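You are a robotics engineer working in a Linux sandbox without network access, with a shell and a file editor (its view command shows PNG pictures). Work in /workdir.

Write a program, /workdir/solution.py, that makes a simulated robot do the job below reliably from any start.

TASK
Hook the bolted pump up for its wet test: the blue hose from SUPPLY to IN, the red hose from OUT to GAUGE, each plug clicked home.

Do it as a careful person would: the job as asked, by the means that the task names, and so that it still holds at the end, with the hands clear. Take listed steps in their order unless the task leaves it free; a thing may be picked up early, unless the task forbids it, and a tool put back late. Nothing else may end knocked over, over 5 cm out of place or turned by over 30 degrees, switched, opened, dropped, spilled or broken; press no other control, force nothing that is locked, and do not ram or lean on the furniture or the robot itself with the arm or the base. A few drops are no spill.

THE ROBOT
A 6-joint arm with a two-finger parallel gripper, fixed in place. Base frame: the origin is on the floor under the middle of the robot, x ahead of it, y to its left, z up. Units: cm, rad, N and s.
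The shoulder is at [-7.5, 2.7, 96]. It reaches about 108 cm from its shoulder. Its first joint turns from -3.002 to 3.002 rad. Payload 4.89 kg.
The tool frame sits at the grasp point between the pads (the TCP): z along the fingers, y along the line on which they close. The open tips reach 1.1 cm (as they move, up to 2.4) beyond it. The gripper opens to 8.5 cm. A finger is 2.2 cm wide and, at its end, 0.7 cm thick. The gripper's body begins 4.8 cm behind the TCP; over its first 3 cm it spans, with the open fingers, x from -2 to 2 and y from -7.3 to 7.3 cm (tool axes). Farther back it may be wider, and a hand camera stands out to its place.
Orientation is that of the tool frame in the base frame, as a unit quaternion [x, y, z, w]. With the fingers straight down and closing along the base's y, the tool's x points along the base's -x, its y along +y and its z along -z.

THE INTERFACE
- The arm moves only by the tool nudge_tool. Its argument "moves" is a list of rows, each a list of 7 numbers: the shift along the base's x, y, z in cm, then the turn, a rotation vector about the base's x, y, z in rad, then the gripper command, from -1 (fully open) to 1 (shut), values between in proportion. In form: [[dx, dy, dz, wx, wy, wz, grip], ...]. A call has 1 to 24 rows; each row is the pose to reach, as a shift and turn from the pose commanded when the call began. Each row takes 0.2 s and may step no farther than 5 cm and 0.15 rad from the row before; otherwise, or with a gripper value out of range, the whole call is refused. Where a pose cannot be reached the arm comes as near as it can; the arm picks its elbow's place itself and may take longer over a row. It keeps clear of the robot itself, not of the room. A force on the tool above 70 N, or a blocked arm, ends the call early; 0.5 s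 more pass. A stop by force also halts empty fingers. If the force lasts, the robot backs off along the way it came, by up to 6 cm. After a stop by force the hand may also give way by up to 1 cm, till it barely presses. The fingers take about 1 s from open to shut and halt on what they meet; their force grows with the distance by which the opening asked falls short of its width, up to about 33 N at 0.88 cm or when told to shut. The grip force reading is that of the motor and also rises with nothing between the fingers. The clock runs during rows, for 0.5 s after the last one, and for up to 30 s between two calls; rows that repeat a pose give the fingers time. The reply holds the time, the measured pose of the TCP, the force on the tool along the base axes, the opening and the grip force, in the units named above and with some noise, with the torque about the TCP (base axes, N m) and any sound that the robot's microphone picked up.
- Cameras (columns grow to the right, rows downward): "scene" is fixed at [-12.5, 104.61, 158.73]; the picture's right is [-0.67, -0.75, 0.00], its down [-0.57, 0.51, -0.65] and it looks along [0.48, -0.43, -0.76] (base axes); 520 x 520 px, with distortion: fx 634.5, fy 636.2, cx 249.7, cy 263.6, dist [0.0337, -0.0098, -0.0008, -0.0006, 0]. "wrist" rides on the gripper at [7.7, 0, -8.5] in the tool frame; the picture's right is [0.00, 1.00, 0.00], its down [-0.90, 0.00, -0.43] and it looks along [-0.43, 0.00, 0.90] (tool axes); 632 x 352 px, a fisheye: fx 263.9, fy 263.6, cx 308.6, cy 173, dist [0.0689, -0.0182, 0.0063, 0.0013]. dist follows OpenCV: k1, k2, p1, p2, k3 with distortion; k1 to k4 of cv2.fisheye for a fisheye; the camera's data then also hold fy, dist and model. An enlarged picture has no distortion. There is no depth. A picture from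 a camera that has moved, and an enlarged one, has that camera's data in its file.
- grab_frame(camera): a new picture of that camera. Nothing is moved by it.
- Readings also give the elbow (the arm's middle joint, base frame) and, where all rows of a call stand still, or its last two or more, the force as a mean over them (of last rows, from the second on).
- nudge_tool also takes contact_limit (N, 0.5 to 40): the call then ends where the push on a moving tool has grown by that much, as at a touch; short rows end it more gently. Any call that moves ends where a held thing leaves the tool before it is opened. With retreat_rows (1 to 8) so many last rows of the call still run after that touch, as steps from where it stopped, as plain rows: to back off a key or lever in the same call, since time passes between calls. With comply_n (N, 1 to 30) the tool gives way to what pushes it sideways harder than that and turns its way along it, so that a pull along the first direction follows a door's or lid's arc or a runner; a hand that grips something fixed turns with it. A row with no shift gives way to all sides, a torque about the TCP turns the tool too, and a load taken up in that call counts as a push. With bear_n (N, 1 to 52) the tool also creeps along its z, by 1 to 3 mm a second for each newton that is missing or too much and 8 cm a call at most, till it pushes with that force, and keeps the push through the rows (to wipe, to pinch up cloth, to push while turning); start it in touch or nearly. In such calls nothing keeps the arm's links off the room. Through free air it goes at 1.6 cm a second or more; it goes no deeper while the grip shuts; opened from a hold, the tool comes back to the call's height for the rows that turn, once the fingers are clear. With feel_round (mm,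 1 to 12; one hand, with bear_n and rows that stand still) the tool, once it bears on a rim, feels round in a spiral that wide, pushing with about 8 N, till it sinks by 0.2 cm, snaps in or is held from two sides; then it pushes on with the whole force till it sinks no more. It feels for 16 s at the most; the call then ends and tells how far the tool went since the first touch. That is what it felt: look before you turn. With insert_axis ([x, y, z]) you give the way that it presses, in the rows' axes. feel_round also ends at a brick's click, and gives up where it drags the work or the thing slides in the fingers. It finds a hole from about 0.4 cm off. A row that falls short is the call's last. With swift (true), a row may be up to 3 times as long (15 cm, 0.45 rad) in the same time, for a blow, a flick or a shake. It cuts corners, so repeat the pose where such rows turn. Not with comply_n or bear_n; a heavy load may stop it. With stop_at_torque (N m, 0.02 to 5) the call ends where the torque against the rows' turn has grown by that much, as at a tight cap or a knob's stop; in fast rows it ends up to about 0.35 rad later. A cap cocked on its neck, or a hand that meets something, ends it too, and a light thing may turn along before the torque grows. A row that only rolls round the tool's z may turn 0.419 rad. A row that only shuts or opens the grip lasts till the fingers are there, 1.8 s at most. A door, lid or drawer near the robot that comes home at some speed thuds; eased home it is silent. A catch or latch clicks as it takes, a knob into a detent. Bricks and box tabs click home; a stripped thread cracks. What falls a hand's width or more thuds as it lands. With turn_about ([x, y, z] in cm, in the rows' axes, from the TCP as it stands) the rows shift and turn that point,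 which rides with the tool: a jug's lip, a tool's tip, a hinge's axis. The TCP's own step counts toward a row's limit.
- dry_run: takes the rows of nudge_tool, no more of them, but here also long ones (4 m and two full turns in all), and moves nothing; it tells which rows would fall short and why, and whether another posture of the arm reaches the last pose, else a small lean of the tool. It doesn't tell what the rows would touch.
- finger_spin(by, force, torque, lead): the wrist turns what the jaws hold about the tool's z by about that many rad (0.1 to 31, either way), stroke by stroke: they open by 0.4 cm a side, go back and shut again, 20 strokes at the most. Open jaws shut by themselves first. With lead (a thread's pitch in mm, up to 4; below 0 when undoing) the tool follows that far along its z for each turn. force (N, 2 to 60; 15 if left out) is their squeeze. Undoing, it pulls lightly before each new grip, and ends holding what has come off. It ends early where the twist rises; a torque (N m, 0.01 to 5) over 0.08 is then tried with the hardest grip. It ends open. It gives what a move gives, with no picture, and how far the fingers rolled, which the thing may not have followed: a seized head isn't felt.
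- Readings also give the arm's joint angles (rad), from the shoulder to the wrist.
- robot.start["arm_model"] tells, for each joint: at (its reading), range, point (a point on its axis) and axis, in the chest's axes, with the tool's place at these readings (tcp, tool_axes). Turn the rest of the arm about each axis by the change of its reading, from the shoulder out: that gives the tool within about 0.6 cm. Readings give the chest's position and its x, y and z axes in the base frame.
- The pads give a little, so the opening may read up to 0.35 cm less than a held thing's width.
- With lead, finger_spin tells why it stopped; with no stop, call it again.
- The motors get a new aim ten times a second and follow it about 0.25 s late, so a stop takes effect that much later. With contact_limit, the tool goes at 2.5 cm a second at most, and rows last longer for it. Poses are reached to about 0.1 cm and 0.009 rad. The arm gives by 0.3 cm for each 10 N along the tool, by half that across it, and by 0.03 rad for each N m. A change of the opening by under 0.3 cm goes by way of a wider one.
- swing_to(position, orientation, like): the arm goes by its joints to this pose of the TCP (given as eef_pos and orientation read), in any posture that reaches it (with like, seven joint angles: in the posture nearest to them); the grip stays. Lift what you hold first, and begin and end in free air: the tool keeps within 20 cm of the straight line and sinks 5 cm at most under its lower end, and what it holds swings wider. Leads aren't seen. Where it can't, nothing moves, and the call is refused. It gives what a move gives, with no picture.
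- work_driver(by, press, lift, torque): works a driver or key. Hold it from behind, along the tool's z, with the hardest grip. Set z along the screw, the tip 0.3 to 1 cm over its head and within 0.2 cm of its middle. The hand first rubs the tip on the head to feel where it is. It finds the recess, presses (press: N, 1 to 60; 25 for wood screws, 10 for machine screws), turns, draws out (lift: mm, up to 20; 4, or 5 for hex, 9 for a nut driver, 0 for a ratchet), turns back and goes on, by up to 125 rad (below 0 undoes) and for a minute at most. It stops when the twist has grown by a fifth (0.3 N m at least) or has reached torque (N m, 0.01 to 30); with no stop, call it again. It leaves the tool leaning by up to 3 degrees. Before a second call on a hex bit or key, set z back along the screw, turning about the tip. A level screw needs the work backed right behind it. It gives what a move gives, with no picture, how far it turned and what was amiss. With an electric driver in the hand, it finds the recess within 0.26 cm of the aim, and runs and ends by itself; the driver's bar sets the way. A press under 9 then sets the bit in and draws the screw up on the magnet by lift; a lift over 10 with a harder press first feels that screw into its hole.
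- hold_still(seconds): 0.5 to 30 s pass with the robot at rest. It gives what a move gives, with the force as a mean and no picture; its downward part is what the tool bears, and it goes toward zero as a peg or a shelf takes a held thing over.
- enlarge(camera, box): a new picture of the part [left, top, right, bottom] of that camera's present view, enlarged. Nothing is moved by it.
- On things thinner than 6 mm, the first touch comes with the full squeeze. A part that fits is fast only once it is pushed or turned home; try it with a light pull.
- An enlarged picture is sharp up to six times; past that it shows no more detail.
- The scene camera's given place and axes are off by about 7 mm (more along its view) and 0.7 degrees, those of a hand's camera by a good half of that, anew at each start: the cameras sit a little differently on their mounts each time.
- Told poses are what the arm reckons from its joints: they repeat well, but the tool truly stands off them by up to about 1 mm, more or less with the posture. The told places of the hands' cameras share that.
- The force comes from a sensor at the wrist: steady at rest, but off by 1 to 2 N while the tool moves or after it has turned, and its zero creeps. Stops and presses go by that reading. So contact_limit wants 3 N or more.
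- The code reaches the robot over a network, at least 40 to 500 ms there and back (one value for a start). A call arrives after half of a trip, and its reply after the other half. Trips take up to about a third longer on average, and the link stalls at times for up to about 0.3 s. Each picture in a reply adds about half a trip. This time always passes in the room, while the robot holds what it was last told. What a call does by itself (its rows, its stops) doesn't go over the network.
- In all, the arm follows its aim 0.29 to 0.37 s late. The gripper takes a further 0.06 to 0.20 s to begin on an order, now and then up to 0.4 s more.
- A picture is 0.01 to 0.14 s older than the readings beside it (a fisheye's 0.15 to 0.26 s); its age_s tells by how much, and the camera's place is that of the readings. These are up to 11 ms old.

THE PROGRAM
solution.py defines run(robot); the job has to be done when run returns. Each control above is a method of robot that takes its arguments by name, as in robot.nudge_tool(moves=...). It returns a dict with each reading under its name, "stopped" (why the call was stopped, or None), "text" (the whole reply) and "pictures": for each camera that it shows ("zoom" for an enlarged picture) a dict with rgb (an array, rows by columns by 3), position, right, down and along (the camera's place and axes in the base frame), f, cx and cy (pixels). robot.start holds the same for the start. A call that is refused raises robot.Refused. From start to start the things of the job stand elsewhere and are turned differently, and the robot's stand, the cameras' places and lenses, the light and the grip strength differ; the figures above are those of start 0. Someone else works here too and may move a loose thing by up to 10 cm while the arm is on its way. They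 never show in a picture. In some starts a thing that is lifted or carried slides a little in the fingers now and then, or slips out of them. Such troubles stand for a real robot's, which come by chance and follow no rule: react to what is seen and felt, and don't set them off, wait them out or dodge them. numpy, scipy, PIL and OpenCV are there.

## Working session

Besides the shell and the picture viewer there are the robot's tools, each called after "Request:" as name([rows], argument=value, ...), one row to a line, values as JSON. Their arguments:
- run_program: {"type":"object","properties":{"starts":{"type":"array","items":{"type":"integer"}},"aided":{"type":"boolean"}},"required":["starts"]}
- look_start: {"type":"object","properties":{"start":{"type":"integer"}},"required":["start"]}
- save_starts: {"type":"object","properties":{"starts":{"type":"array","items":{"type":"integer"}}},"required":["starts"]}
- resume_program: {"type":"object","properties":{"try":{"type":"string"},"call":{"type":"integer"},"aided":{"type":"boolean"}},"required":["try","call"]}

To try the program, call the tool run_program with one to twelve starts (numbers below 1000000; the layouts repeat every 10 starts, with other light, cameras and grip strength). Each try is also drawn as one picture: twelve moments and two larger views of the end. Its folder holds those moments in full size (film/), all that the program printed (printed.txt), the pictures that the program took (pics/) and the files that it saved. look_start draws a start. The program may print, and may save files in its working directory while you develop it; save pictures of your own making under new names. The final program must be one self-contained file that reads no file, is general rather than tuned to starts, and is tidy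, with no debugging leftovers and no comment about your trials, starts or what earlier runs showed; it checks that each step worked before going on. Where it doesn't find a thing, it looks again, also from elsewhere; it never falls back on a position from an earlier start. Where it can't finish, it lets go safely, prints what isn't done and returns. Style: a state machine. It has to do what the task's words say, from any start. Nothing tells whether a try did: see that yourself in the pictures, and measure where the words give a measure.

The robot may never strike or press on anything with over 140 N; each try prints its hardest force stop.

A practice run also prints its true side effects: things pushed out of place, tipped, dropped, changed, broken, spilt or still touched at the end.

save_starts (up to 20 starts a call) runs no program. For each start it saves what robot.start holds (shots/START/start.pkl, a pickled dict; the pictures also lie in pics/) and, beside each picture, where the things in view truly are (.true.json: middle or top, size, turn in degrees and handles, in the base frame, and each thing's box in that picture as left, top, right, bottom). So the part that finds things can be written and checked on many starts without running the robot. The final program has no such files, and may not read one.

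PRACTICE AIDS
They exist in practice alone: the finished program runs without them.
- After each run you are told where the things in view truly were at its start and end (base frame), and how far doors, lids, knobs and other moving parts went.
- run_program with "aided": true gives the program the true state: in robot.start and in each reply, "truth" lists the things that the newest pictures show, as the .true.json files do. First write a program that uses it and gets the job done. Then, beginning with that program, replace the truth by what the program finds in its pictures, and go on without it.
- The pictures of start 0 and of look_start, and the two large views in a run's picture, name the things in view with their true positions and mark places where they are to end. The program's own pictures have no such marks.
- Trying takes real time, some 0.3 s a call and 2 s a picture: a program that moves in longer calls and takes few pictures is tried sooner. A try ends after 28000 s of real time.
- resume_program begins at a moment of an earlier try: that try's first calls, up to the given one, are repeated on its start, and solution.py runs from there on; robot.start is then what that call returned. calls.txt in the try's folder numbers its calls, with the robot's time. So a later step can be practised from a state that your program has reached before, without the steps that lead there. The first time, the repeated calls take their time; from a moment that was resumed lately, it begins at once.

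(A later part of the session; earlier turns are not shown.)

```bash
cd /workdir && cat src/c_sockets.py src/d_plugs.py
```

```text
# ---------------------------------------------------------------- finding the sockets

def circle(count):
    angles = np.arange(count) * 2 * np.pi / count
    return np.column_stack([np.cos(angles), np.sin(angles), np.zeros(count)])


def socket_rays(view, z):
    """Rays to whatever looks like a level brass ring round a dark bore at about the height z."""
    per_cm, half = 12, 42
    corner = view.on_level(view.centre, z) - [half, half, 0]
    steps = np.arange(2 * half * per_cm) / per_cm
    level = corner + np.stack(np.broadcast_arrays(steps[None, :], steps[:, None], 0.0), axis=-1)
    plan = blur(sample(view.rgb, view.project(level)), 0.7)
    red = plan[..., 0]
    warmth = (red - plan[..., 2]) / (red + 10)
    ring = np.zeros((2 * per_cm + 1,) * 2, np.uint8)
    cv2.circle(ring, (per_cm, per_cm), round(0.8 * per_cm), 1)
    dimmest = cv2.erode(red, ring)
    score = (dimmest - blur(red, 1.2)) / (dimmest + 20)
    score[cv2.erode(warmth, ring) < 0.2] = 0
    return [unit(corner + np.append(spot, 0) / per_cm - view.position)
            for spot in peaks(score, 0.2, 2 * per_cm)[:12]]


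def socket_candidates(sightings, z):
    """Places near the height z where rays of several pictures meet, with the count of those rays."""
    if len(sightings) < 2:
        return []
    origins, rays = map(np.array, zip(*sightings))
    found = []
    for i, j in itertools.combinations(range(len(rays)), 2):
        if length(origins[i] - origins[j]) < 4:
            continue
        point, miss = meeting_point(origins[[i, j]], rays[[i, j]])
        if miss.max() < 0.4 and abs(point[2] - z) < 6:
            agree = length(np.cross(point - origins, rays)) < 0.5
            found.append((meeting_point(origins[agree], rays[agree])[0], agree.sum()))
    distinct = []
    for point, votes in sorted(found, key=lambda f: -f[1]):
        if all(length(point - other) > 1.5 for other, _ in distinct):
            distinct.append((point, votes))
    return distinct


def socket_row(candidates):
    """Name the six sockets: three pairs (tank, pump, gauge stand) side by side at one height."""
    def pairs(span):
        return [(a, b) for a, b in itertools.permutations(candidates, 2)
                if np.cross(a[0], b[0])[2] > 0 and abs(length(b[0] - a[0]) - span) < 0.8]

    best, best_votes = None, 0
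    for tank, pump, stand in itertools.product(pairs(MANIFOLD_SPAN), pairs(PUMP_SPAN), pairs(MANIFOLD_SPAN)):
        points, votes = map(np.array, zip(*tank, *pump, *stand))
        gaps = np.diff(points, axis=0)
        in_line = np.all(unit(gaps) @ unit(gaps[2]) > 0.85)
        side_by_side = all(11 < length(gap) < 26 for gap in gaps[1::2])
        if in_line and side_by_side and np.ptp(points[:, 2]) < 2 and votes.sum() > best_votes:
            best, best_votes = dict(zip(SOCKET_NAMES, points)), votes.sum()
    return best


def rim_of(view, guess):
    """Where a close picture shows the middle of a socket's rim, with the distance that its size gives."""
    per_cm, half = 50, 2.6
    steps = np.arange(-half, half, 1 / per_cm)
    level = guess + np.stack(np.broadcast_arrays(steps[None, :], steps[:, None], 0.0), axis=-1)
    plan = blur(sample(blur(view.rgb, 0.8), view.project(level)), 1.0)
    ring = np.zeros((2 * per_cm + 1,) * 2, np.float32)
    cv2.circle(ring, (per_cm, per_cm), round(0.82 * per_cm), 1, round(0.28 * per_cm))
    mean, square = (cv2.filter2D(plan ** power, -1, ring / ring.sum()) for power in (1, 2))
    unevenness = np.sqrt(np.maximum(square - mean ** 2, 0).sum(-1))
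    spots = peaks((mean - blur(plan, 0.15 * per_cm))[..., 1] / (unevenness + 6), 1.0, per_cm)
    if not spots:
        return None
    middle, radius = spots[0] / per_cm, SOCKET_RADIUS
    spokes = circle(120)[:, :2]
    for reach in (0.2, 0.1, 0.06):
        radii = radius + np.arange(-reach, reach, 0.01)
        profiles = sample(plan, (middle + spokes[:, None] * radii[:, None]) * per_cm)
        slope = length(ndimage.gaussian_filter1d(profiles, 1.5, axis=1, order=1, mode="nearest"))
        edge = middle + spokes * radii[slope.argmax(1), None]
        fit = least_squares(lambda c: length(edge - c[:2]) - c[2], [*middle, radius], loss="cauchy", f_scale=0.015)
        middle, radius = fit.x[:2], fit.x[2]
    if np.mean(np.abs(fit.fun) < 0.025) < 0.6 or abs(radius / SOCKET_RADIUS - 1) > 0.15:
        return None
    seen = guess + np.append(middle - half, 0) - view.position
    return view.position + seen * SOCKET_RADIUS / radius


def adjust(sockets, sightings):
    """Fit the sockets' places and the camera's mounting error to sightings from many wrist angles.

    A sighting is (socket name, view, the rim's middle in that camera's axes).
    """
    def misfit(x):
        places = dict(zip(sockets, x[6:].reshape(-1, 3)))
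        errors = [x[:3] / [0.4, 0.4, 1.0], x[3:6] / 0.006]
        errors += [(places[name] - sockets[name]) / 10 for name in sockets]
        for name, view, local in sightings:
            view.correct(x[:6])
            error = (places[name] - view.position) @ view.axes - local
            errors.append((error - 0.6 * unit(local) * (error @ unit(local))) / 0.05)
        return np.concatenate(errors)

    fit = least_squares(misfit, np.concatenate([np.zeros(6), *sockets.values()]), loss="soft_l1", f_scale=2.0)
    return dict(zip(sockets, fit.x[6:].reshape(-1, 3))), fit.x[:6]


# ---------------------------------------------------------------- finding the plugs
# A plug's pose has its origin in the middle of the hexagon, z toward the nose and x toward a corner.

# Rounds of fitting a plug to edges: how far to look for each edge, and whether only for the coloured outline.
OUTLINE_STAGES = ((0.4, True), (0.2, True))
EDGE_STAGES = ((0.12, False), (0.06, False), (0.04, False))


def tint(rgb, colour):
    """How purely each pixel has a hose's colour: 0 for grey, wood and brass, 1 for the hose."""
    red, green, blue = np.moveaxis(rgb, -1, 0)
    if colour == "blue":
        share = (blue - np.maximum(red, green)) / (blue + 12) / 0.42
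    else:
        share = (red - green - 1.2 * np.abs(green - blue)) / (red + 12) / 0.52
    return np.clip(2 * share - 0.6, 0, 1)


def plug_spots(views, tints, bench):
    """Places that look as thick as a plug's hexagon, in its colour, from two sides or more."""
    thickness = [cv2.distanceTransform((t > 0.5).astype(np.uint8), cv2.DIST_L2, 5) for t in tints]
    spots = []
    for view, own in zip(views, thickness):
        for pixel in peaks(blur(own, 1.5), 3.0, 9)[:60]:
            ray = view.rays(pixel)
            distance = 0.87 * view.f / max(sample(own, pixel[None])[0], 1) / (ray @ view.axes[:, 2])
            points = view.position + ray * np.arange(0.7 * distance, 1.4 * distance, 0.2)[:, None]
            radii = np.array([sample(t, v.project(points)) * v.depth(points) / v.f for v, t in zip(views, thickness)])
            thick = (radii > 0.6) & (radii < 1.35)
            possible = ((bench.distance(points) > 0.2) & (points[:, 2] < bench.top + 15)
                        & ((points - bench.middle) @ bench.back < 20))
            score = np.where(possible & (thick.sum(0) >= 2), np.minimum(radii, 0.9).sum(0), 0)
            if score.max() > 0:
                spots.append((score.max(), points[score >= score.max() - 0.02].mean(0)))
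    distinct = []
    for _, point in sorted(spots, key=lambda s: -s[0]):
        if all(length(point - other) > 1.5 for other in distinct):
            distinct.append(point)
    return distinct[:8]


class Patch:
    """The hose's colour in one picture, sampled on a small plane across the line of sight."""

    def __init__(self, view, tinted, centre):
        self.centre, self.eye = centre, view.position
        self.axes = frame(centre - view.position, view.axes[:, 0])
        grid = np.stack(np.meshgrid(*[np.arange(-4.2, 4.21, 0.2)] * 2), axis=-1).reshape(-1, 2)
        pixels = view.project(centre + grid @ self.axes[:, :2].T)
        keep = (length(grid) < 4.2) & view.contains(pixels)
        self.grid = grid[keep]
        self.seen = sample(blur(tinted, 0.07 * view.f / length(centre - self.eye)), pixels)[keep]
        self.weight = np.where(length(self.grid) < 2.4, 1.0, 0.5)

    def drawn(self, centre, axis):
        """The colour that a plug and the first piece of its hose would show here."""
        offset, axis = (centre - self.centre) @ self.axes, axis @ self.axes
        flat = self.grid * (1 + offset[2] / length(self.centre - self.eye)) - offset[:2]
        way = unit(axis[:2] + 1e-9)
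        along, across = flat @ way, flat @ [-way[1], way[0]]
        parts = [(-7.0, FERRULE_END, HOSE_RADIUS, 1), (FERRULE_END, -HEX_HALF, FERRULE_RADIUS, 0),
                 (-HEX_HALF, HEX_HALF, 0.95 * HEX_RADIUS, 1), (HEX_HALF, NOSE_END, NOSE_RADIUS, 0)]
        image = np.zeros(len(flat))
        for start, end, radius, coloured in parts if axis[2] < 0 else parts[::-1]:
            bulge = abs(axis[2]) * np.sqrt(np.maximum(radius ** 2 - across ** 2, 0))
            ends = np.minimum(along - start * length(axis[:2]), end * length(axis[:2]) - along) + bulge
            cover = np.clip(0.5 + np.minimum(ends, radius - np.abs(across)) / 0.3, 0, 1)
            image += cover * (coloured - image)
        return image

    def misfit(self, centre, axis):
        return self.weight * (self.drawn(centre, axis) - self.seen)

    def overlap(self, centre, axis):
        drawn = self.drawn(centre, axis)
        return self.weight @ np.minimum(drawn, self.seen) / max(self.weight @ np.maximum(drawn, self.seen), 20)


def rough_plug(views, tints, spot):
    """The plug pose near the spot that best explains the colour in the pictures, and how well (0 to 1)."""
    patches = [Patch(view, tinted, spot) for view, tinted in zip(views, tints)]
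    patches = [patch for patch in patches if patch.seen[length(patch.grid) < 0.8].sum() > 25]
    if len(patches) < 2:
        return None, 0.0

    def misfit(x):
        return np.concatenate([patch.misfit(x[:3], unit(x[3:])) for patch in patches] + [[length(x[3:]) - 1]])

    directions = [heading(2.39996 * k, np.arcsin((2 * k + 1) / 150 - 1)) for k in range(150)]
    guesses = [np.concatenate([spot + along * way, way]) for way in directions for along in (-0.8, 0, 0.8)]
    guesses.sort(key=lambda x: np.sum(misfit(x) ** 2))
    best = guesses[0]
    starts = [best, best * [1, 1, 1, -1, -1, -1], next(x for x in guesses if abs(x[3:] @ best[3:]) < 0.85)]
    x = min((least_squares(misfit, start, max_nfev=25) for start in starts), key=lambda fit: fit.cost).x
    centre, axis = x[:3], unit(x[3:])
    return (centre, frame(axis, np.roll(axis, 1) * [1, -1, 2])), sorted(p.overlap(centre, axis) for p in patches)[-2]


def find_plugs(views, colour, bench):
    """Rough poses of the plugs of this colour that two pictures or more show, best first."""
    tints = [tint(blur(view.rgb, 0.8), colour) for view in views]
    fits = [rough_plug(views, tints, spot) for spot in plug_spots(views, tints, bench)]
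    plugs = []
    for plug, overlap in sorted(fits, key=lambda f: -f[1]):
        if overlap > 0.6 and all(length(plug[0] - other[0]) > 1.5 for other in plugs):
            plugs.append((np.maximum(plug[0], [-np.inf, -np.inf, bench.top + HEX_FLAT]), plug[1]))
    return plugs


def inside_plug(points, shrink=0.015):
    radius, z = length(points[..., :2]) + shrink, points[..., 2]
    flats = np.max(points @ circle(12)[1::2].T, axis=-1) + shrink
    return ((flats < HEX_FLAT) & (np.abs(z) < HEX_HALF - shrink)
            | (radius < NOSE_RADIUS) & (z > 0) & (z < NOSE_END - shrink)
            | (radius < FERRULE_RADIUS) & (z < 0) & (z > FERRULE_END + shrink)
            | (radius < HOSE_RADIUS) & (z < 0))


def plug_edges(eye, in_socket=False):
    """Points on the edges of a plug that show from the eye (plug axes).

    Returns the points, the edges' directions there, and which of them lie on the hexagon's outline.
    A socket hides the nose and mirrors the hexagon's front.
    """
    corners, faces = HEX_RADIUS * circle(6), circle(12)[1::2]
    shown = faces @ eye > HEX_FLAT
    edges = []
    for k in range(6):
        if shown[k] or shown[k - 1]:
            edges += [(corners[k] + z * UP, UP, shown[k] != shown[k - 1]) for z in np.linspace(-1.1, 1.1, 12)]
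        for end in (-1, 1):
            if shown[k] != (end * eye[2] > HEX_HALF):
                side = corners[(k + 1) % 6] - corners[k]
                edges += [(0.95 * (corners[k] + t * side) + end * HEX_HALF * UP, side, True)
                          for t in np.linspace(0.2, 0.8, 5)]
    for radius, end in ((NOSE_RADIUS, NOSE_END), (FERRULE_RADIUS, FERRULE_END)):
        way = np.sign(end)
        for side in (-1, 1):
            flank = radius * heading(azimuth_of(eye) + side * np.arccos(min(radius / length(eye[:2]), 1)))
            edges += [(flank + z * UP, UP, False) for z in np.linspace(way * (HEX_HALF + 0.15), end - way * 0.2, 8)]
    arcs = ((FERRULE_RADIUS - 0.02, FERRULE_END, 0), (NOSE_RADIUS, NOSE_END - NOSE_CHAMFER, 0),
            (NOSE_RADIUS - NOSE_CHAMFER, NOSE_END, np.pi * (eye[2] > NOSE_END)))
    for radius, z, side in arcs:
        for round_by in np.linspace(-0.8, 0.8, 7) + azimuth_of(eye) + side:
            edges.append((radius * heading(round_by) + z * UP, heading(round_by + np.pi / 2), False))
    points, ways, outline = map(np.array, zip(*edges))
    sights = points[:, None] + unit(eye - points)[:, None] * np.arange(0.15, 4, 0.1)[:, None]
    clear = ~inside_plug(sights).any(1) & ~(in_socket & (points[:, 2] > HEX_HALF - 0.1))
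    return points[clear], ways[clear], outline[clear]


def match_edges(view, image, colour, plug, reach, outline_only, in_socket):
    """Pair points of the plug's edges with the picture's edges within reach.

    Returns the points (plug axes), the pixels, the edges' normals, and the share of the outline that was found.
    """
    points, ways, outline = plug_edges((view.position - plug[0]) @ plug[1], in_socket)
    pixels = view.project(plug[0] + points @ plug[1].T)
    tangents = unit(view.project(plug[0] + (points + 0.05 * ways) @ plug[1].T) - pixels)
    normals = tangents[:, ::-1] * [1, -1]
    normals *= np.where(np.sum(normals * (pixels - view.project(plug[0])), axis=1) < 0, -1, 1)[:, None]
    per_cm = view.f / max(view.depth(plug[0]), 3.0)
    offsets = np.arange(-np.ceil(reach * per_cm) - 1, np.ceil(reach * per_cm) + 1.1, 0.25)
    places = pixels[:, None] + normals[:, None] * offsets[:, None]
    slope = length(sample(image, places + normals[:, None]) - sample(image, places - normals[:, None]))
    aside = normals[:, None] * max(3.5, 0.04 * per_cm)
    leaves_colour = tint(sample(image, places - aside), colour) - tint(sample(image, places + aside), colour) > 0.35
    slope *= (leaves_colour | ~outline[:, None]) & view.contains(places, 5)
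    best = slope.argmax(1)
    found = (slope.max(1) > 2.5) & (best > 0) & (best < len(offsets) - 1) & (outline | (not outline_only))
    share = np.sum(found & outline) / max(outline.sum(), 1)
    return points[found], places[np.arange(len(best)), best][found], normals[found] / per_cm, share


def refine_plug(views, colour, starts, stages, belief=None, in_socket=False):
    """Draw each starting pose onto the pictures' edges and keep the best.

    Returns it with the share of its outline found in each picture.  belief(pose) gives further errors to keep small.
    """
    images = [blur(view.rgb, 1.0) for view in views]

    def match(plug, reach, outline_only):
        return [match_edges(view, image, colour, plug, reach, outline_only, in_socket)
                for view, image in zip(views, images)]

    def improve(plug, reach, outline_only):
        matches = match(plug, reach, outline_only)

        def moved(x):
            return plug[0] + x[:3], turn(x[3:]) @ plug[1]

        def misfit(x):
            centre, axes = moved(x)
            errors = [np.sum((view.project(centre + points @ axes.T) - pixels) * normals, axis=1)
                      for view, (points, pixels, normals, _) in zip(views, matches)]
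            scaled = np.concatenate(errors) / (reach / 5)
            robust = np.sign(scaled) * np.sqrt(np.log1p(scaled ** 2))
            roll = x[3:] @ plug[1][:, 2] / (0.02 if outline_only else 0.5)
            return np.concatenate([robust, x / 0.5, [roll], belief((centre, axes)) if belief else []])

        fit = least_squares(misfit, np.zeros(6), max_nfev=12)
        count = sum(len(points) for points, *_ in matches)
        return moved(fit.x), np.sum(np.exp(-fit.fun[:count] ** 2)) - 0.5 * np.sum(fit.fun[count:] ** 2)

    results = []
    for plug in starts:
        for stage in stages:
            plug, merit = improve(plug, *stage)
        results.append((merit, plug))
    plug = max(results, key=lambda result: result[0])[1]
    return plug, [share for *_, share in match(plug, 0.15, True)]


def fit_plug(views, colour, guess, **options):
    """A plug's exact pose from a rough one, however it is rolled, with the shares of its outline found."""
    starts = [(guess[0], guess[1] @ turn(roll * UP)) for roll in np.arange(6) * np.pi / 18]
    return refine_plug(views, colour, starts, OUTLINE_STAGES + EDGE_STAGES, **options)


def edge_maps(view, count=8):
    """For normals in count directions, how clearly (0 to 1) each pixel lies on an edge that runs across them."""
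    image = blur(np.sqrt(view.rgb + 4), 2.0)
    down, right = np.gradient(image, axis=(0, 1))
    slopes = np.array([length(right * x + down * y) for x, y, _ in circle(2 * count)[:count]])
    clarity = np.maximum(slopes - np.roll(slopes, count // 2, axis=0) - 0.02, 0)
    return clarity / (clarity + 0.08)


def fit_held_plug(view, colour, tool, expected, width):
    """The pose of a plug between the pads, however far it has slid or tipped, and the share of its outline found."""
    maps, across_pads = edge_maps(view), tool[1][:, 1]
    tinted = tint(blur(view.rgb, 2.0), colour)
    sight = frame(across_pads, expected[0] - view.position)
    shifts = np.array(list(itertools.product(np.arange(-1.8, 1.9, 0.3), np.arange(-2.4, 2.5, 0.07), [0]))) @ sight.T
    centres = expected[0] - across_pads * ((expected[0] - tool[0]) @ across_pads) + shifts
    off_corners = np.arccos(np.clip((width + PAD_GIVE) / (2 * HEX_RADIUS), np.sqrt(0.75), 1))
    square = frame(np.cross(across_pads, np.cross(expected[1][:, 2], across_pads)), across_pads)
    guesses = []
    for tip, roll in itertools.product(np.arange(-1.0, 1.01, 0.08), (-off_corners, off_corners)):
        axes = turn(tip * across_pads) @ square @ turn(roll * UP)
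        points, ways, _ = plug_edges((view.position - expected[0]) @ axes)
        places = centres[:, None] + points @ axes.T
        pixels = view.project(places)
        tangents = view.project(places + 0.05 * ways @ axes.T) - pixels
        bins = np.round(np.arctan2(tangents[..., 0], -tangents[..., 1]) * len(maps) / np.pi).astype(int) % len(maps)
        columns, rows = np.moveaxis(np.clip(np.round(pixels), 0, np.array(maps.shape[:0:-1]) - 1).astype(int), -1, 0)
        weights = np.where(np.abs(points[:, 2]) < HEX_HALF - 0.1, 0.4, 1.0)
        spine = sample(tinted, view.project(centres[:, None] + np.outer([-0.8, 0, 0.8], axes[:, 2])))
        scores = maps[bins, rows, columns] @ weights / weights.sum() + 0.2 * spine.mean(1)
        guesses.append((scores.max(), (centres[scores.argmax()], axes)))

    def between_pads(plug):
        return [(plug[0] - tool[0]) @ across_pads / 0.05, plug[1][:, 2] @ across_pads / 0.02]

    starts = [plug for _, plug in sorted(guesses, key=lambda guess: -guess[0])[:8]]
    plug, shares = refine_plug([view], colour, starts, EDGE_STAGES, between_pads)
    return plug, shares[0]
```

```bash
cd /workdir && cat src/e_world.py src/f_hand.py src/g_plan.py
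```

```text
# ---------------------------------------------------------------- the bench and the arm as models

# Boxes (from, to) of each unit about the middle of its two sockets: backward, to the left, up from the bench.
MANIFOLD_BOXES = [((-2.8, -9.7, 0), (19.5, 9.7, 0.6)), ((-1.6, -7.4, 0), (1.6, 7.4, 8.8))]
TANK_BOXES = MANIFOLD_BOXES + [((4.8, -7.2, 0), (19.5, 7.2, 17.5)), ((10.0, -2.3, 0), (14.8, 2.3, 19.2))]
STAND_BOXES = MANIFOLD_BOXES + [((0.0, -4.5, 0), (14.0, 4.5, 5.0)), ((8.0, -4.5, 0), (9.5, -3.1, 17.0)),
                                ((6.5, -7.5, 15.0), (10.5, -0.1, 22.5))]
PUMP_BOXES = [((-6.2, -11.0, 0), (19.0, 11.0, 0.6)), ((-2.0, -4.5, 0), (17.0, 4.5, 10.0)),
              ((-1.4, -8.3, 3.5), (1.4, 8.3, 9.0))]


class Bench:
    """The sockets, and the fixed things round them as boxes."""

    def __init__(self, sockets):
        self.sockets = sockets
        self.top = np.mean([sockets[name][2] for _, name in STEPS]) - SOCKET_HEIGHT
        self.left = unit((sockets["GAUGE"] - sockets["SUPPLY"]) * [1, 1, 0])
        self.back = np.cross(self.left, UP)
        self.middle = np.append((sockets["IN"] + sockets["OUT"])[:2] / 2, self.top)
        boxes = []
        for k, unit_boxes in enumerate((TANK_BOXES, PUMP_BOXES, STAND_BOXES)):
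            a, b = (sockets[name] for name in SOCKET_NAMES[2 * k:2 * k + 2])
            axes = frame(UP, np.cross(b - a, UP))
            origin = np.append((a + b)[:2] / 2, self.top)
            for low, high in np.array(unit_boxes):
                boxes.append((origin + axes @ (low + high) / 2, axes, (high - low) / 2))
            boxes += [(p - 1.5 * UP, axes, np.array([1.0, 1.0, 1.5])) for p in (a, b)]
        centres, axes, self.halves = map(np.array, zip(*boxes))
        self.axes = np.hstack(axes)
        self.centres = np.einsum("ni,nij->nj", centres, axes)

    def distance(self, points):
        """From each point to the nearest fixed surface; below zero inside."""
        beyond = np.abs((points @ self.axes).reshape(len(points), -1, 3) - self.centres) - self.halves
        to_boxes = length(np.maximum(beyond, 0)) + np.minimum(beyond.max(-1), 0)
        return np.minimum(to_boxes.min(-1), points[:, 2] - self.top)

    def hides(self, point, eye, skip=2.0):
        sight = point + unit(eye - point) * np.arange(skip, length(eye - point), 0.7)[:, None]
        return bool(np.any(self.distance(sight) < 0))


def finger_reach(opening):
    """How far the fingertips stand beyond the TCP."""
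    return 2.4 - 1.3 * (max(opening - 1.0, 0.0) / 7.5) ** 2.2


def hand_balls(opening):
    """Rows of x, y, z (tool axes) and radius that cover the hand and its camera."""
    tip, gap = finger_reach(opening), opening / 2
    balls = [(0, 0, z, 4.0) for z in (-10, -13, -16, -19, -22, -26)]
    balls += [(0, y, -6.8, 2.1) for y in (-2, 0, 2)]
    balls += [(-3.8, y, -9.2, 2.0) for y in (-1, 1)]
    balls += [(8.2, 0, -9.6, 2.1), (5.5, 0, -11.3, 1.5)]
    for side in (-1, 1):
        for x in (-1, 1):
            balls += [(x * (FINGER_HALF_WIDTH - 0.1), side * (gap + y), tip - 0.1, 0.1) for y in (0.1, 0.6)]
            balls += [(x * 0.55, side * (gap + 0.6), tip - z, 0.6) for z in (1.2, 2.4, 3.6)]
        balls += [(0, side * (gap + 1.6), tip - 5.0, 1.5), (0, side * (4.0 + 0.35 * gap), -5.5, 1.7),
                  (0, side * 4.5, -8.0, 1.7)]
    return np.array(balls, float)


class ArmModel:
    """Kinematics of the six joints, in the elbow-up posture."""

    def __init__(self, start):
        model = start["arm_model"]
        points, axes = np.array(model["point"]), np.array(model["axis"])
        self.base = np.array(start["chest position"]) + points[0]
        self.upper, self.fore = (length(np.cross(points[b] - points[a], axes[1])) for a, b in ((1, 3), (3, 4)))
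        self.fore_offset, self.offset = (points[[4, 5]] - points[0]) @ axes[1]
        self.link = abs((points[6] - points[5]) @ axes[5])
        self.hand = (np.array(model["tcp"]) - points[5]) @ axes[6]
        self.range = np.delete(np.array(model["range"]), 2, axis=0) + [0.08, -0.08]
        self.range[2] = 0.3, 2.74                   # neither stretched out nor folded up
        self.range[4] = 0.3, np.pi - 0.3            # nor with the wrist's axes in line

    def joints(self, pose):
        """The joint angles of a pose; None if it is out of reach."""
        position, axes = pose
        wrist = position - self.hand * axes[:, 2] - self.base
        if length(wrist[:2]) < self.offset + 12:
            return None
        pan = azimuth_of(wrist) - np.arcsin(self.offset / length(wrist[:2]))
        out, side = heading(pan), heading(pan + np.pi / 2)
        link = unit(np.cross(axes[:, 2], side))
        far, high = (wrist - self.link * link) @ out, (wrist - self.link * link)[2]
        bend = (far ** 2 + high ** 2 - self.upper ** 2 - self.fore ** 2) / (2 * self.upper * self.fore)
        if abs(bend) > 1:
            return None
        elbow = np.arccos(bend)
        lift = np.arctan2(far, high) - np.arctan2(self.fore * np.sin(elbow), self.upper + self.fore * bend)
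        roll = np.arctan2(link @ axes[:, 1], -link @ axes[:, 0])
        q = np.array([pan, lift, elbow, lift + elbow + np.arctan2(link[2], link @ out),
                      angle(axes[:, 2], side), roll])
        clear_of_body = lift > -0.23 - 0.2 * max(1.2 - pan, 0)
        return q if clear_of_body and np.all((q > self.range[:, 0]) & (q < self.range[:, 1])) else None

    def chain(self, q):
        """Elbow, the three corners of the wrist, and the tool's axes."""
        out, side = heading(q[0]), heading(q[0] + np.pi / 2)
        elbow = self.base + self.fore_offset * side + self.upper * (np.sin(q[1]) * out + np.cos(q[1]) * UP)
        first = elbow + self.fore * (np.sin(q[1] + q[2]) * out + np.cos(q[1] + q[2]) * UP)
        second = first + (self.offset - self.fore_offset) * side
        link = heading(q[0], q[1] + q[2] - q[3])
        z = np.cos(q[4]) * side + np.sin(q[4]) * np.cross(side, link)
        x = -np.cos(q[5]) * link - np.sin(q[5]) * np.cross(z, link)
        return elbow, first, second, second + self.link * link, frame(z, x)

    def pose(self, q):
        *_, wrist, axes = self.chain(q)
        return wrist + self.hand * axes[:, 2], axes

    def arm_balls(self, q):
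        """Rows of x, y, z and radius that cover the forearm and the wrist."""
        elbow, first, second, wrist, _ = self.chain(q)
        centres = np.vstack([np.linspace(elbow, first, 10),
                             np.linspace(first - 1.5 * unit(second - first), second, 5),
                             np.linspace(second - 2.5 * unit(wrist - second), wrist, 5)])
        return np.column_stack([centres, np.full(len(centres), 4.5)])


# ---------------------------------------------------------------- moving and looking

class Setback(Exception):
    """A step did not go as planned."""


class Hand:
    """Moves the tool, keeping the arm off the bench's things, and takes pictures with it."""

    def __init__(self, robot):
        self.robot = robot
        self.model = ArmModel(robot.start)
        self.reading = robot.start
        self.aim = self.pose
        self.opening = FULL_OPENING
        self.bench = None
        self.hoses = {}                     # by colour, balls round the hoses that stand in the air
        self.mount_error = np.zeros(6)
        self.lens = robot.start["pictures"]["wrist"]
        position, axes = self.pose
        self.eye = (self.lens["position"] - position) @ axes
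        self.eye_axes = axes.T @ frame(self.lens["along"], self.lens["right"])

    @property
    def pose(self):
        return np.array(self.reading["eef_pos"], float), Rotation.from_quat(self.reading["orientation"]).as_matrix()

    @property
    def joints(self):
        return np.delete(np.array(self.reading["joint angles"], float), 2)

    @property
    def width(self):
        return self.reading["gripper_width"]

    @property
    def force(self):
        return np.array(self.reading.get("mean force", self.reading["force"]), float)

    def follow(self, poses, rest=1, **options):
        """Go through the poses, one a row, and rest for some rows.  Returns why it stopped early, if it did."""
        poses = list(poses) + [poses[-1]] * rest
        grip = 1 - 2 * self.opening / FULL_OPENING
        for first in range(0, len(poses), 24):
            batch = poses[first:first + 24]
            rows = [np.concatenate([p - self.aim[0], turn_between(self.aim[1], axes), [grip]]).tolist()
                    for p, axes in batch]
            self.reading = self.robot.nudge_tool(moves=rows, **options)
            self.aim = batch[-1]
            astray = length(self.pose[0] - self.aim[0]) > 1.5 or length(turn_between(self.pose[1], self.aim[1])) > 0.1
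            if self.reading["stopped"] or astray:
                self.aim = self.pose
                return self.reading["stopped"] or "the arm fell short"
        return None

    def move(self, pose, step, rest=0):
        """Straight through free air."""
        stopped = self.follow(line(self.aim, pose, step), rest)
        if stopped:
            raise Setback(f"a move was stopped: {stopped}")

    def set_opening(self, opening):
        self.opening = opening
        self.follow([self.aim], rest=2)

    def clearance(self, q, opening, pad_allowance=0.0, hoses=None):
        """The least distance from the arm and hand to the fixed things and the hoses in the air.

        The finger pads count as farther off than they are by pad_allowance.
        """
        if q is None:
            return -np.inf
        position, axes = self.model.pose(q)
        hand = hand_balls(opening)
        hand[:, :3] = position + hand[:, :3] @ axes.T
        hand[hand[:, 3] < 1.0, 3] -= pad_allowance
        arm = self.model.arm_balls(q)
        balls = np.vstack([hand, arm])
        if self.bench is None:
            room = np.min(balls[:, 2] - balls[:, 3]) - (USUAL_BENCH_HEIGHT + 27)
        else:
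            room = np.min(self.bench.distance(balls[:, :3]) - balls[:, 3])
        to_hoses = [gap_between(balls, hose) for hose in (hoses or self.hoses).values()]
        to_stand = np.min(length(hand[:, :2] - self.model.base[:2]) - hand[:, 3]) - STAND_RADIUS
        return min(room, to_stand, gap_between(hand, arm[:10]) + 1.5, *to_hoses)

    def can_follow(self, corners, margin=None):
        """Whether the joints can take the tool along straight lines through these poses, with this much room."""
        way = [self.model.joints(pose) for a, b in zip(corners, corners[1:]) for pose in [a] + line(a, b, 3.0, 0.2)]
        if any(q is None for q in way) or np.abs(np.diff(way, axis=0)).max() > 1.0:
            return False
        return margin is None or all(self.clearance(q, GRIP_OPENING) > margin for q in way)

    def leg(self, start, end):
        """Joint angles from start to end, a row's length apart and without the start."""
        probe = [self.model.pose(q) for q in np.linspace(start, end, 7)]
        rows = max(max(length(b[0] - a[0]) / 3.5, length(turn_between(a[1], b[1])) / 0.125)
                   for a, b in zip(probe, probe[1:]))
        return list(np.linspace(start, end, int(np.ceil(6 * rows - 1e-6)) + 1)[1:])

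    def route(self, goal, margin=2.0):
        """Poses that lead by the joints to the goal's angles, over or in front of whatever is in the way."""
        start, opening = self.joints, max(self.opening, self.width)
        margin = min(margin, self.clearance(start, opening) - 0.2, self.clearance(goal, opening) - 0.2)

        def is_clear(a, b):
            return all(self.clearance(q, opening) >= margin for q in self.leg(a, b))

        def exits(q):
            pose = self.model.pose(q)
            ways = [-pose[1][:, 2], UP] + ([-self.bench.back, UP - self.bench.back] if self.bench else [])
            aside = [self.model.joints(shifted(pose, by * way)) for way in ways for by in (6, 12, 20)]
            raised = [q - by * np.array([0, 1, 0, 1, 0, 0]) for by in (0.2, 0.35, 0.5)]
            return [q] + [e for e in aside + raised if e is not None and np.abs(e - q).max() < 1.5 and is_clear(q, e)]

        detours = [(start, goal)] if is_clear(start, goal) else itertools.product(exits(start), exits(goal))
        for first, last in sorted(detours, key=lambda d: length(np.diff([start, *d, goal], axis=0)).sum()):
            if is_clear(first, last):
                way = self.leg(start, first) + self.leg(first, last) + self.leg(last, goal)
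                return [self.model.pose(q) for q in way or [goal]]
        return None

    def travel(self, pose, rest=2):
        goal = self.model.joints(pose)
        way = None if goal is None else self.route(goal)
        if way is None:
            raise Setback("no clear way leads there")
        stopped = self.follow(way, rest)
        if stopped:
            raise Setback(f"a move was stopped: {stopped}")

    def go(self, pose):
        """Straight to the pose where the arm can, otherwise by the joints."""
        if self.can_follow([self.aim, pose], -0.5):
            self.move(pose, 1.5)
        else:
            self.travel(pose)

    def picture(self, target, radius):
        """An enlarged picture from the wrist camera of the ball of this radius round the target."""
        position, axes = self.pose
        local = (target - position - axes @ self.eye) @ axes @ self.eye_axes - self.mount_error[:3]
        lens = self.lens
        matrix = np.array([[lens["f"], 0, lens["cx"]], [0, lens["fy"], lens["cy"]], [0, 0, 1]])
        flat = (local[:2] / max(local[2], 1.0)).reshape(1, 1, 2)
        middle = cv2.fisheye.distortPoints(flat, matrix, np.array(lens["dist"], float)).ravel()
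        half = np.clip(lens["f"] * np.arctan(radius / length(local)), 50, 175)
        size = np.array(lens["rgb"].shape[1::-1])
        middle = np.clip(middle, 50, size - 50)
        box = np.concatenate([np.maximum(middle - half, 0), np.minimum(middle + half, size)])
        reply = self.robot.enlarge(camera="wrist", box=[int(round(b)) for b in box])
        return View(reply["pictures"]["zoom"], self.mount_error)

    def face(self, target, azimuth, dip, distance, roll=0.0):
        """Bring the camera as near as it can come to looking at the target from this side.  False if it can't."""
        above_fingers = frame(self.eye_axes @ [0, -0.25, 1], self.eye_axes[:, 0])
        changes = itertools.product((0, -0.25, 0.25, -0.5, 0.5, -0.9, 0.9), (0, -0.15, 0.15, -0.3, 0.3),
                                    (0, 4, 8, 14), (0, -0.4, 0.4, -0.8, 0.8, -1.3, 1.3))
        for round_by, dip_by, back_by, roll_by in sorted(changes, key=lambda c: np.abs(c) @ [1, 1.6, 0.07, 0.4]):
            sight = heading(azimuth + round_by, dip + dip_by)
            eye = target - (distance + back_by) * sight
            level = heading(azimuth + round_by + np.pi / 2)
            axes = turn(sight * (roll + roll_by)) @ frame(sight, level) @ above_fingers.T
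            goal = self.model.joints((eye - axes @ self.eye, axes))
            if self.clearance(goal, max(self.opening, self.width)) < 2.0:
                continue
            if self.bench is not None and self.bench.hides(target, eye) or self.route(goal) is None:
                continue
            self.travel(self.model.pose(goal))
            return True
        return False

    def bearing(self, point):
        """The compass direction in which the arm stretches to reach a point."""
        return azimuth_of(point - self.model.base)


def gap_between(balls, others):
    return np.min(length(balls[:, None, :3] - others[:, :3]) - balls[:, None, 3] - others[:, 3])


# ---------------------------------------------------------------- planning grips

def relative(pose, to):
    return (pose[0] - to[0]) @ to[1], to[1].T @ pose[1]


def absolute(pose, within):
    return within[0] + within[1] @ pose[0], within[1] @ pose[1]


def shifted(pose, by):
    return pose[0] + by, pose[1]


def backed_off(pose, by):
    return shifted(pose, -by * pose[1][:, 2])


def grip_pose(plug, lean, inward, bite):
    """The tool's pose that grips the hexagon.

    The fingers come in along inward (square to the plug) and toward the nose, at the angle lean to the plug's
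    axis.  They reach past the axis by bite and stay behind the face that will sit on the socket.  The camera is
    on the nose's side, or with a negative lean on the hose's.
    """
    axis, tip = plug[1][:, 2], finger_reach(2 * HEX_RADIUS)
    sine, cosine = abs(np.sin(lean)), np.cos(lean)
    along = FINGER_HALF_WIDTH * sine + tip * cosine + 0.3 - HEX_HALF
    deep = FINGER_HALF_WIDTH * abs(cosine) + tip * sine - bite
    return plug[0] - along * axis - deep * inward, frame(axis * cosine + inward * sine, np.sign(lean) * axis)


def over_socket(held, socket, azimuth, height):
    """The tool's pose, facing azimuth, that holds the plug upright and this far above its seat in the socket."""
    axes = frame(-UP, heading(azimuth)) @ frame(held[1][:, 2], UP).T
    return socket + (HEX_HALF + height) * UP - axes @ held[0], axes


def seat_of(socket):
    return socket + HEX_HALF * UP, frame(-UP, heading(0))


def hose_balls(first, second):
    """Balls round the curve that a hose roughly takes between two plugs; wider where that is less sure."""
    t = np.linspace(0, 1, 17)[:, None]
    step = HOSE_LENGTH / (len(t) - 1)
    start, end = ([plug[0], plug[0] - step * plug[1][:, 2]] for plug in (first, second))
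    arch = (1 - t) * start[1] + t * end[1] + 12 * np.sin(np.pi * t) * UP

    def curve(x):
        return np.vstack([start, x.reshape(-1, 3), end[::-1]])

    def strain(x):
        points = curve(x)
        stretch, bend = length(np.diff(points, axis=0)) - step, np.diff(points, 2, axis=0)
        return np.concatenate([6 * stretch, bend.ravel(), 0.02 * (points[:, 2] - first[0][2] + 20)])

    points = curve(least_squares(strain, arch[2:-2].ravel(), max_nfev=60).x)
    return np.column_stack([points, 0.8 + 1.2 * np.sin(np.pi * t) ** 2])


def standing_plug(bench, socket, azimuth):
    """Where the loose end comes to stand when the hose arches from a socket toward azimuth."""
    way = heading(azimuth)
    return np.append(socket[:2] + 7.2 * way[:2], bench.top + NOSE_END), frame(-UP - 0.28 * way, way)


def arch_azimuth(tool_azimuth, side):
    """The way that a hose arches from an upright plug in the fingers, if it bends to this side (1 is left)."""
    return tool_azimuth + side * 1.2


def seatings(hand, held, socket, hoses):
    """(azimuth, room) for each side from which the hand can seat a plug that it holds like this."""
    options = []
    for azimuth in azimuth_of(hand.bench.back) + np.radians(np.arange(-40, 91, 5)):
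        seated = over_socket(held, socket, azimuth, 0.0)
        others = (shifted(seated, -UP), shifted(seated, 2 * HOVER * UP), backed_off(seated, STAND_OFF))
        if all(hand.model.joints(pose) is not None for pose in others):
            room = hand.clearance(hand.model.joints(seated), GRIP_OPENING, pad_allowance=3.0, hoses=hoses)
            if room > 0.8:
                options.append((azimuth, room))
    return options


def grips(hand, plug, lean):
    """(pose, room) for each side from which the fingers can get round the plug at this lean."""
    options = []
    for inward in circle(36) @ frame(plug[1][:, 2], heading(0.0, 1.56)).T:
        for bite in (1.1, 0.85, 0.6):
            pose = grip_pose(plug, lean, inward, bite)
            q = hand.model.joints(pose) if pose[1][2, 2] < -0.15 else None
            if all(hand.clearance(q, opening) > 0.05 for opening in (GRIP_OPENING, 2 * HEX_RADIUS)):
                corners = [backed_off(pose, STAND_OFF), pose, shifted(pose, 4 * UP)]
                room = min(hand.clearance(hand.model.joints(c), GRIP_OPENING, pad_allowance=3.0) for c in corners[:2])
                if room > 0.6 and hand.can_follow(corners):
                    options.append((pose, room))
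                break
    return options


def tethered_way(bench, grip, held, socket, azimuth):
    """Corners of the way for a plug whose hose is fast at its other end: up first, then across."""
    hover = over_socket(held, socket, azimuth, HOVER)
    centre, axes = absolute(held, grip)
    upright = swing(axes[:, 2], -UP) @ grip[1]
    raised = np.append(centre[:2] - 1.5 * bench.back[:2], max(socket[2] + HEX_HALF + HOVER + 0.5, centre[2] + 3))
    return [shifted(grip, 3 * UP), (raised - upright @ held[0], upright), hover]


def free_way(hand, grip, held, socket, azimuth):
    """Corners of the way for a plug of a loose hose: up till the hose hangs, and only then upright."""
    back, hover = hand.bench.back, over_socket(held, socket, azimuth, HOVER)
    in_front = [shifted(hover, HOVER * UP - by * back) for by in (11, 9, 7, 5, 3)]
    upright = next((pose for pose in in_front if hand.can_follow([pose, hover], 0.0)), hover)
    to_go = absolute(held, upright)[0] - absolute(held, grip)[0]
    rise = (to_go[2] - 2) * UP + min(to_go @ back, 0) * back
    lifted, raised = shifted(grip, 3 * UP), [shifted(grip, rise + share * (to_go - rise)) for share in (0, 0.5, 1)]
    return [lifted, *[pose for pose in raised if hand.can_follow([lifted, pose], 1.0)][:1], upright, hover]


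Plan = namedtuple("Plan", "cost plug grip azimuth side lay_at", defaults=(None, None, None))
GOOD_COST, RELAYING_COST = 1.3, 0.7


def plan_plugging(hand, colour, plug, other, socket, tethered, leans=range(30, 76, 5)):
    """The best grip on a plug with the side from which to seat it; other is the hose's other plug, if known.

    A first plug is seated so that the loose end comes to stand in the open, a second so that the hose twists least.
    """
    bench, plans = hand.bench, []
    hoses_then = dict(hand.hoses)
    if tethered:
        hoses_then[colour] = hose_balls(other, seat_of(socket))[:-2]
    for lean in np.radians(leans):
        options = grips(hand, plug, lean)
        ways_in = seatings(hand, relative(plug, options[0][0]), socket, hoses_then) if options else []
        for (grip, grip_room), (azimuth, seat_room) in itertools.product(options, ways_in):
            cost = abs(lean - 0.9) + max(2.2 - grip_room, 0) ** 2 + max(2.2 - seat_room, 0) ** 2
            side = 1 if other is None else np.sign((other[0] - plug[0]) @ grip[1][:, 1])
            if tethered:
                facing = azimuth_of(swing(plug[1][:, 2], -UP) @ grip[1][:, 2])
                hose_swing = azimuth_of(socket - other[0]) - azimuth_of(plug[0] - other[0])
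                cost += 0.4 * abs(wrap(azimuth - facing - hose_swing))
            else:
                cost += 1.5 * wrap(arch_azimuth(azimuth, side) - azimuth_of(bench.left - bench.back)) ** 2
                cost += 3 * abs(grip[1][2, 1])
                cost += 6 * max(lean - 0.96, 0)     # the hose's weight may tip the plug to a greater lean
            plans.append(Plan(cost, plug, grip, azimuth, side))
    for plan in sorted(plans, key=lambda plan: plan.cost):
        way = tethered_way(bench, plan.grip, relative(plug, plan.grip), socket, plan.azimuth)
        if not tethered or hand.can_follow(way):
            return plan
    return None


def hose_ends(plugs):
    """Each plug with the hose's other plug, or with None if that was not found."""
    return [(plug, next((other for other in plugs if other is not plug), None)) for plug in plugs]


def bend_of(plug, other):
    """Below zero for the plug from which a lying hose will arch to the left once that plug is stood upright."""
    return np.cross(plug[1][:, 2], (other or plug)[0] - plug[0])[2]


def cheapest(plans):
    return min(filter(None, plans), key=lambda plan: plan.cost, default=None)


def relayings(hand, colour, plug, other, socket):
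    """Plans to draw a loose hose along the bench by this plug, each at the cost of plugging it in from there."""
    bench = hand.bench
    options = [grip for lean in np.radians([90, 80, 100, 70, 110, 60, 120, 45, -90, -100, -80, -70])
               for grip, _ in sorted(grips(hand, plug, lean), key=lambda option: abs(option[0][1][2, 1]))[:1]]
    level = swing(plug[1][:, 2], unit(plug[1][:, 2] * [1, 1, 0])) @ plug[1]
    off_middle = np.clip((plug[0] - (other or plug)[0]) @ bench.back / 2, -4, 4)
    aside = (plug[0] - bench.middle) @ bench.left
    square = wrap(2 * (azimuth_of(bench.left) - azimuth_of(level[:, 2]))) / 2
    for yaw, pull in itertools.product((square + 0.4, square, 0, square - 0.4), (8, 14, 20, 26, 34, 44)):
        left = aside - np.clip(aside + 12, -pull, pull)
        laid = bench.middle + (off_middle - 14) * bench.back + left * bench.left + HEX_RADIUS * UP, turn(yaw * UP) @ level
        for grip in options:
            end = absolute(relative(grip, plug), laid)
            if hand.can_follow([grip, shifted(grip, 2 * UP), shifted(end, 2 * UP), end], 0.0):
                ends = hose_ends([absolute(relative(each, plug), laid) for each in (plug, other) if each])
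                then = cheapest(plan_plugging(hand, colour, *pair, socket, False, [50]) for pair in ends)
                if then:
                    yield Plan(then.cost + RELAYING_COST, plug, grip, lay_at=end)
                break


def plan_first_plug(hand, colour, plugs, socket):
    """Choose the end of a loose hose to plug in first, or to lay down better where the arm can't get at it well."""
    best = None
    for yaw in (0, 0.2, -0.2):          # shutting fingers turn a lying plug by this much
        for plug, other in hose_ends(plugs):
            turned = plug[0], turn(yaw * UP) @ plug[1]
            best = cheapest([best, plan_plugging(hand, colour, turned, other, socket, False)])
        if best and best.cost < GOOD_COST:
            return best
    for plug, other in sorted(hose_ends(plugs), key=lambda end: bend_of(*end)):
        for plan in relayings(hand, colour, plug, other, socket):
            best = cheapest([best, plan])
            if best.cost < GOOD_COST:
                return best
    return best
```

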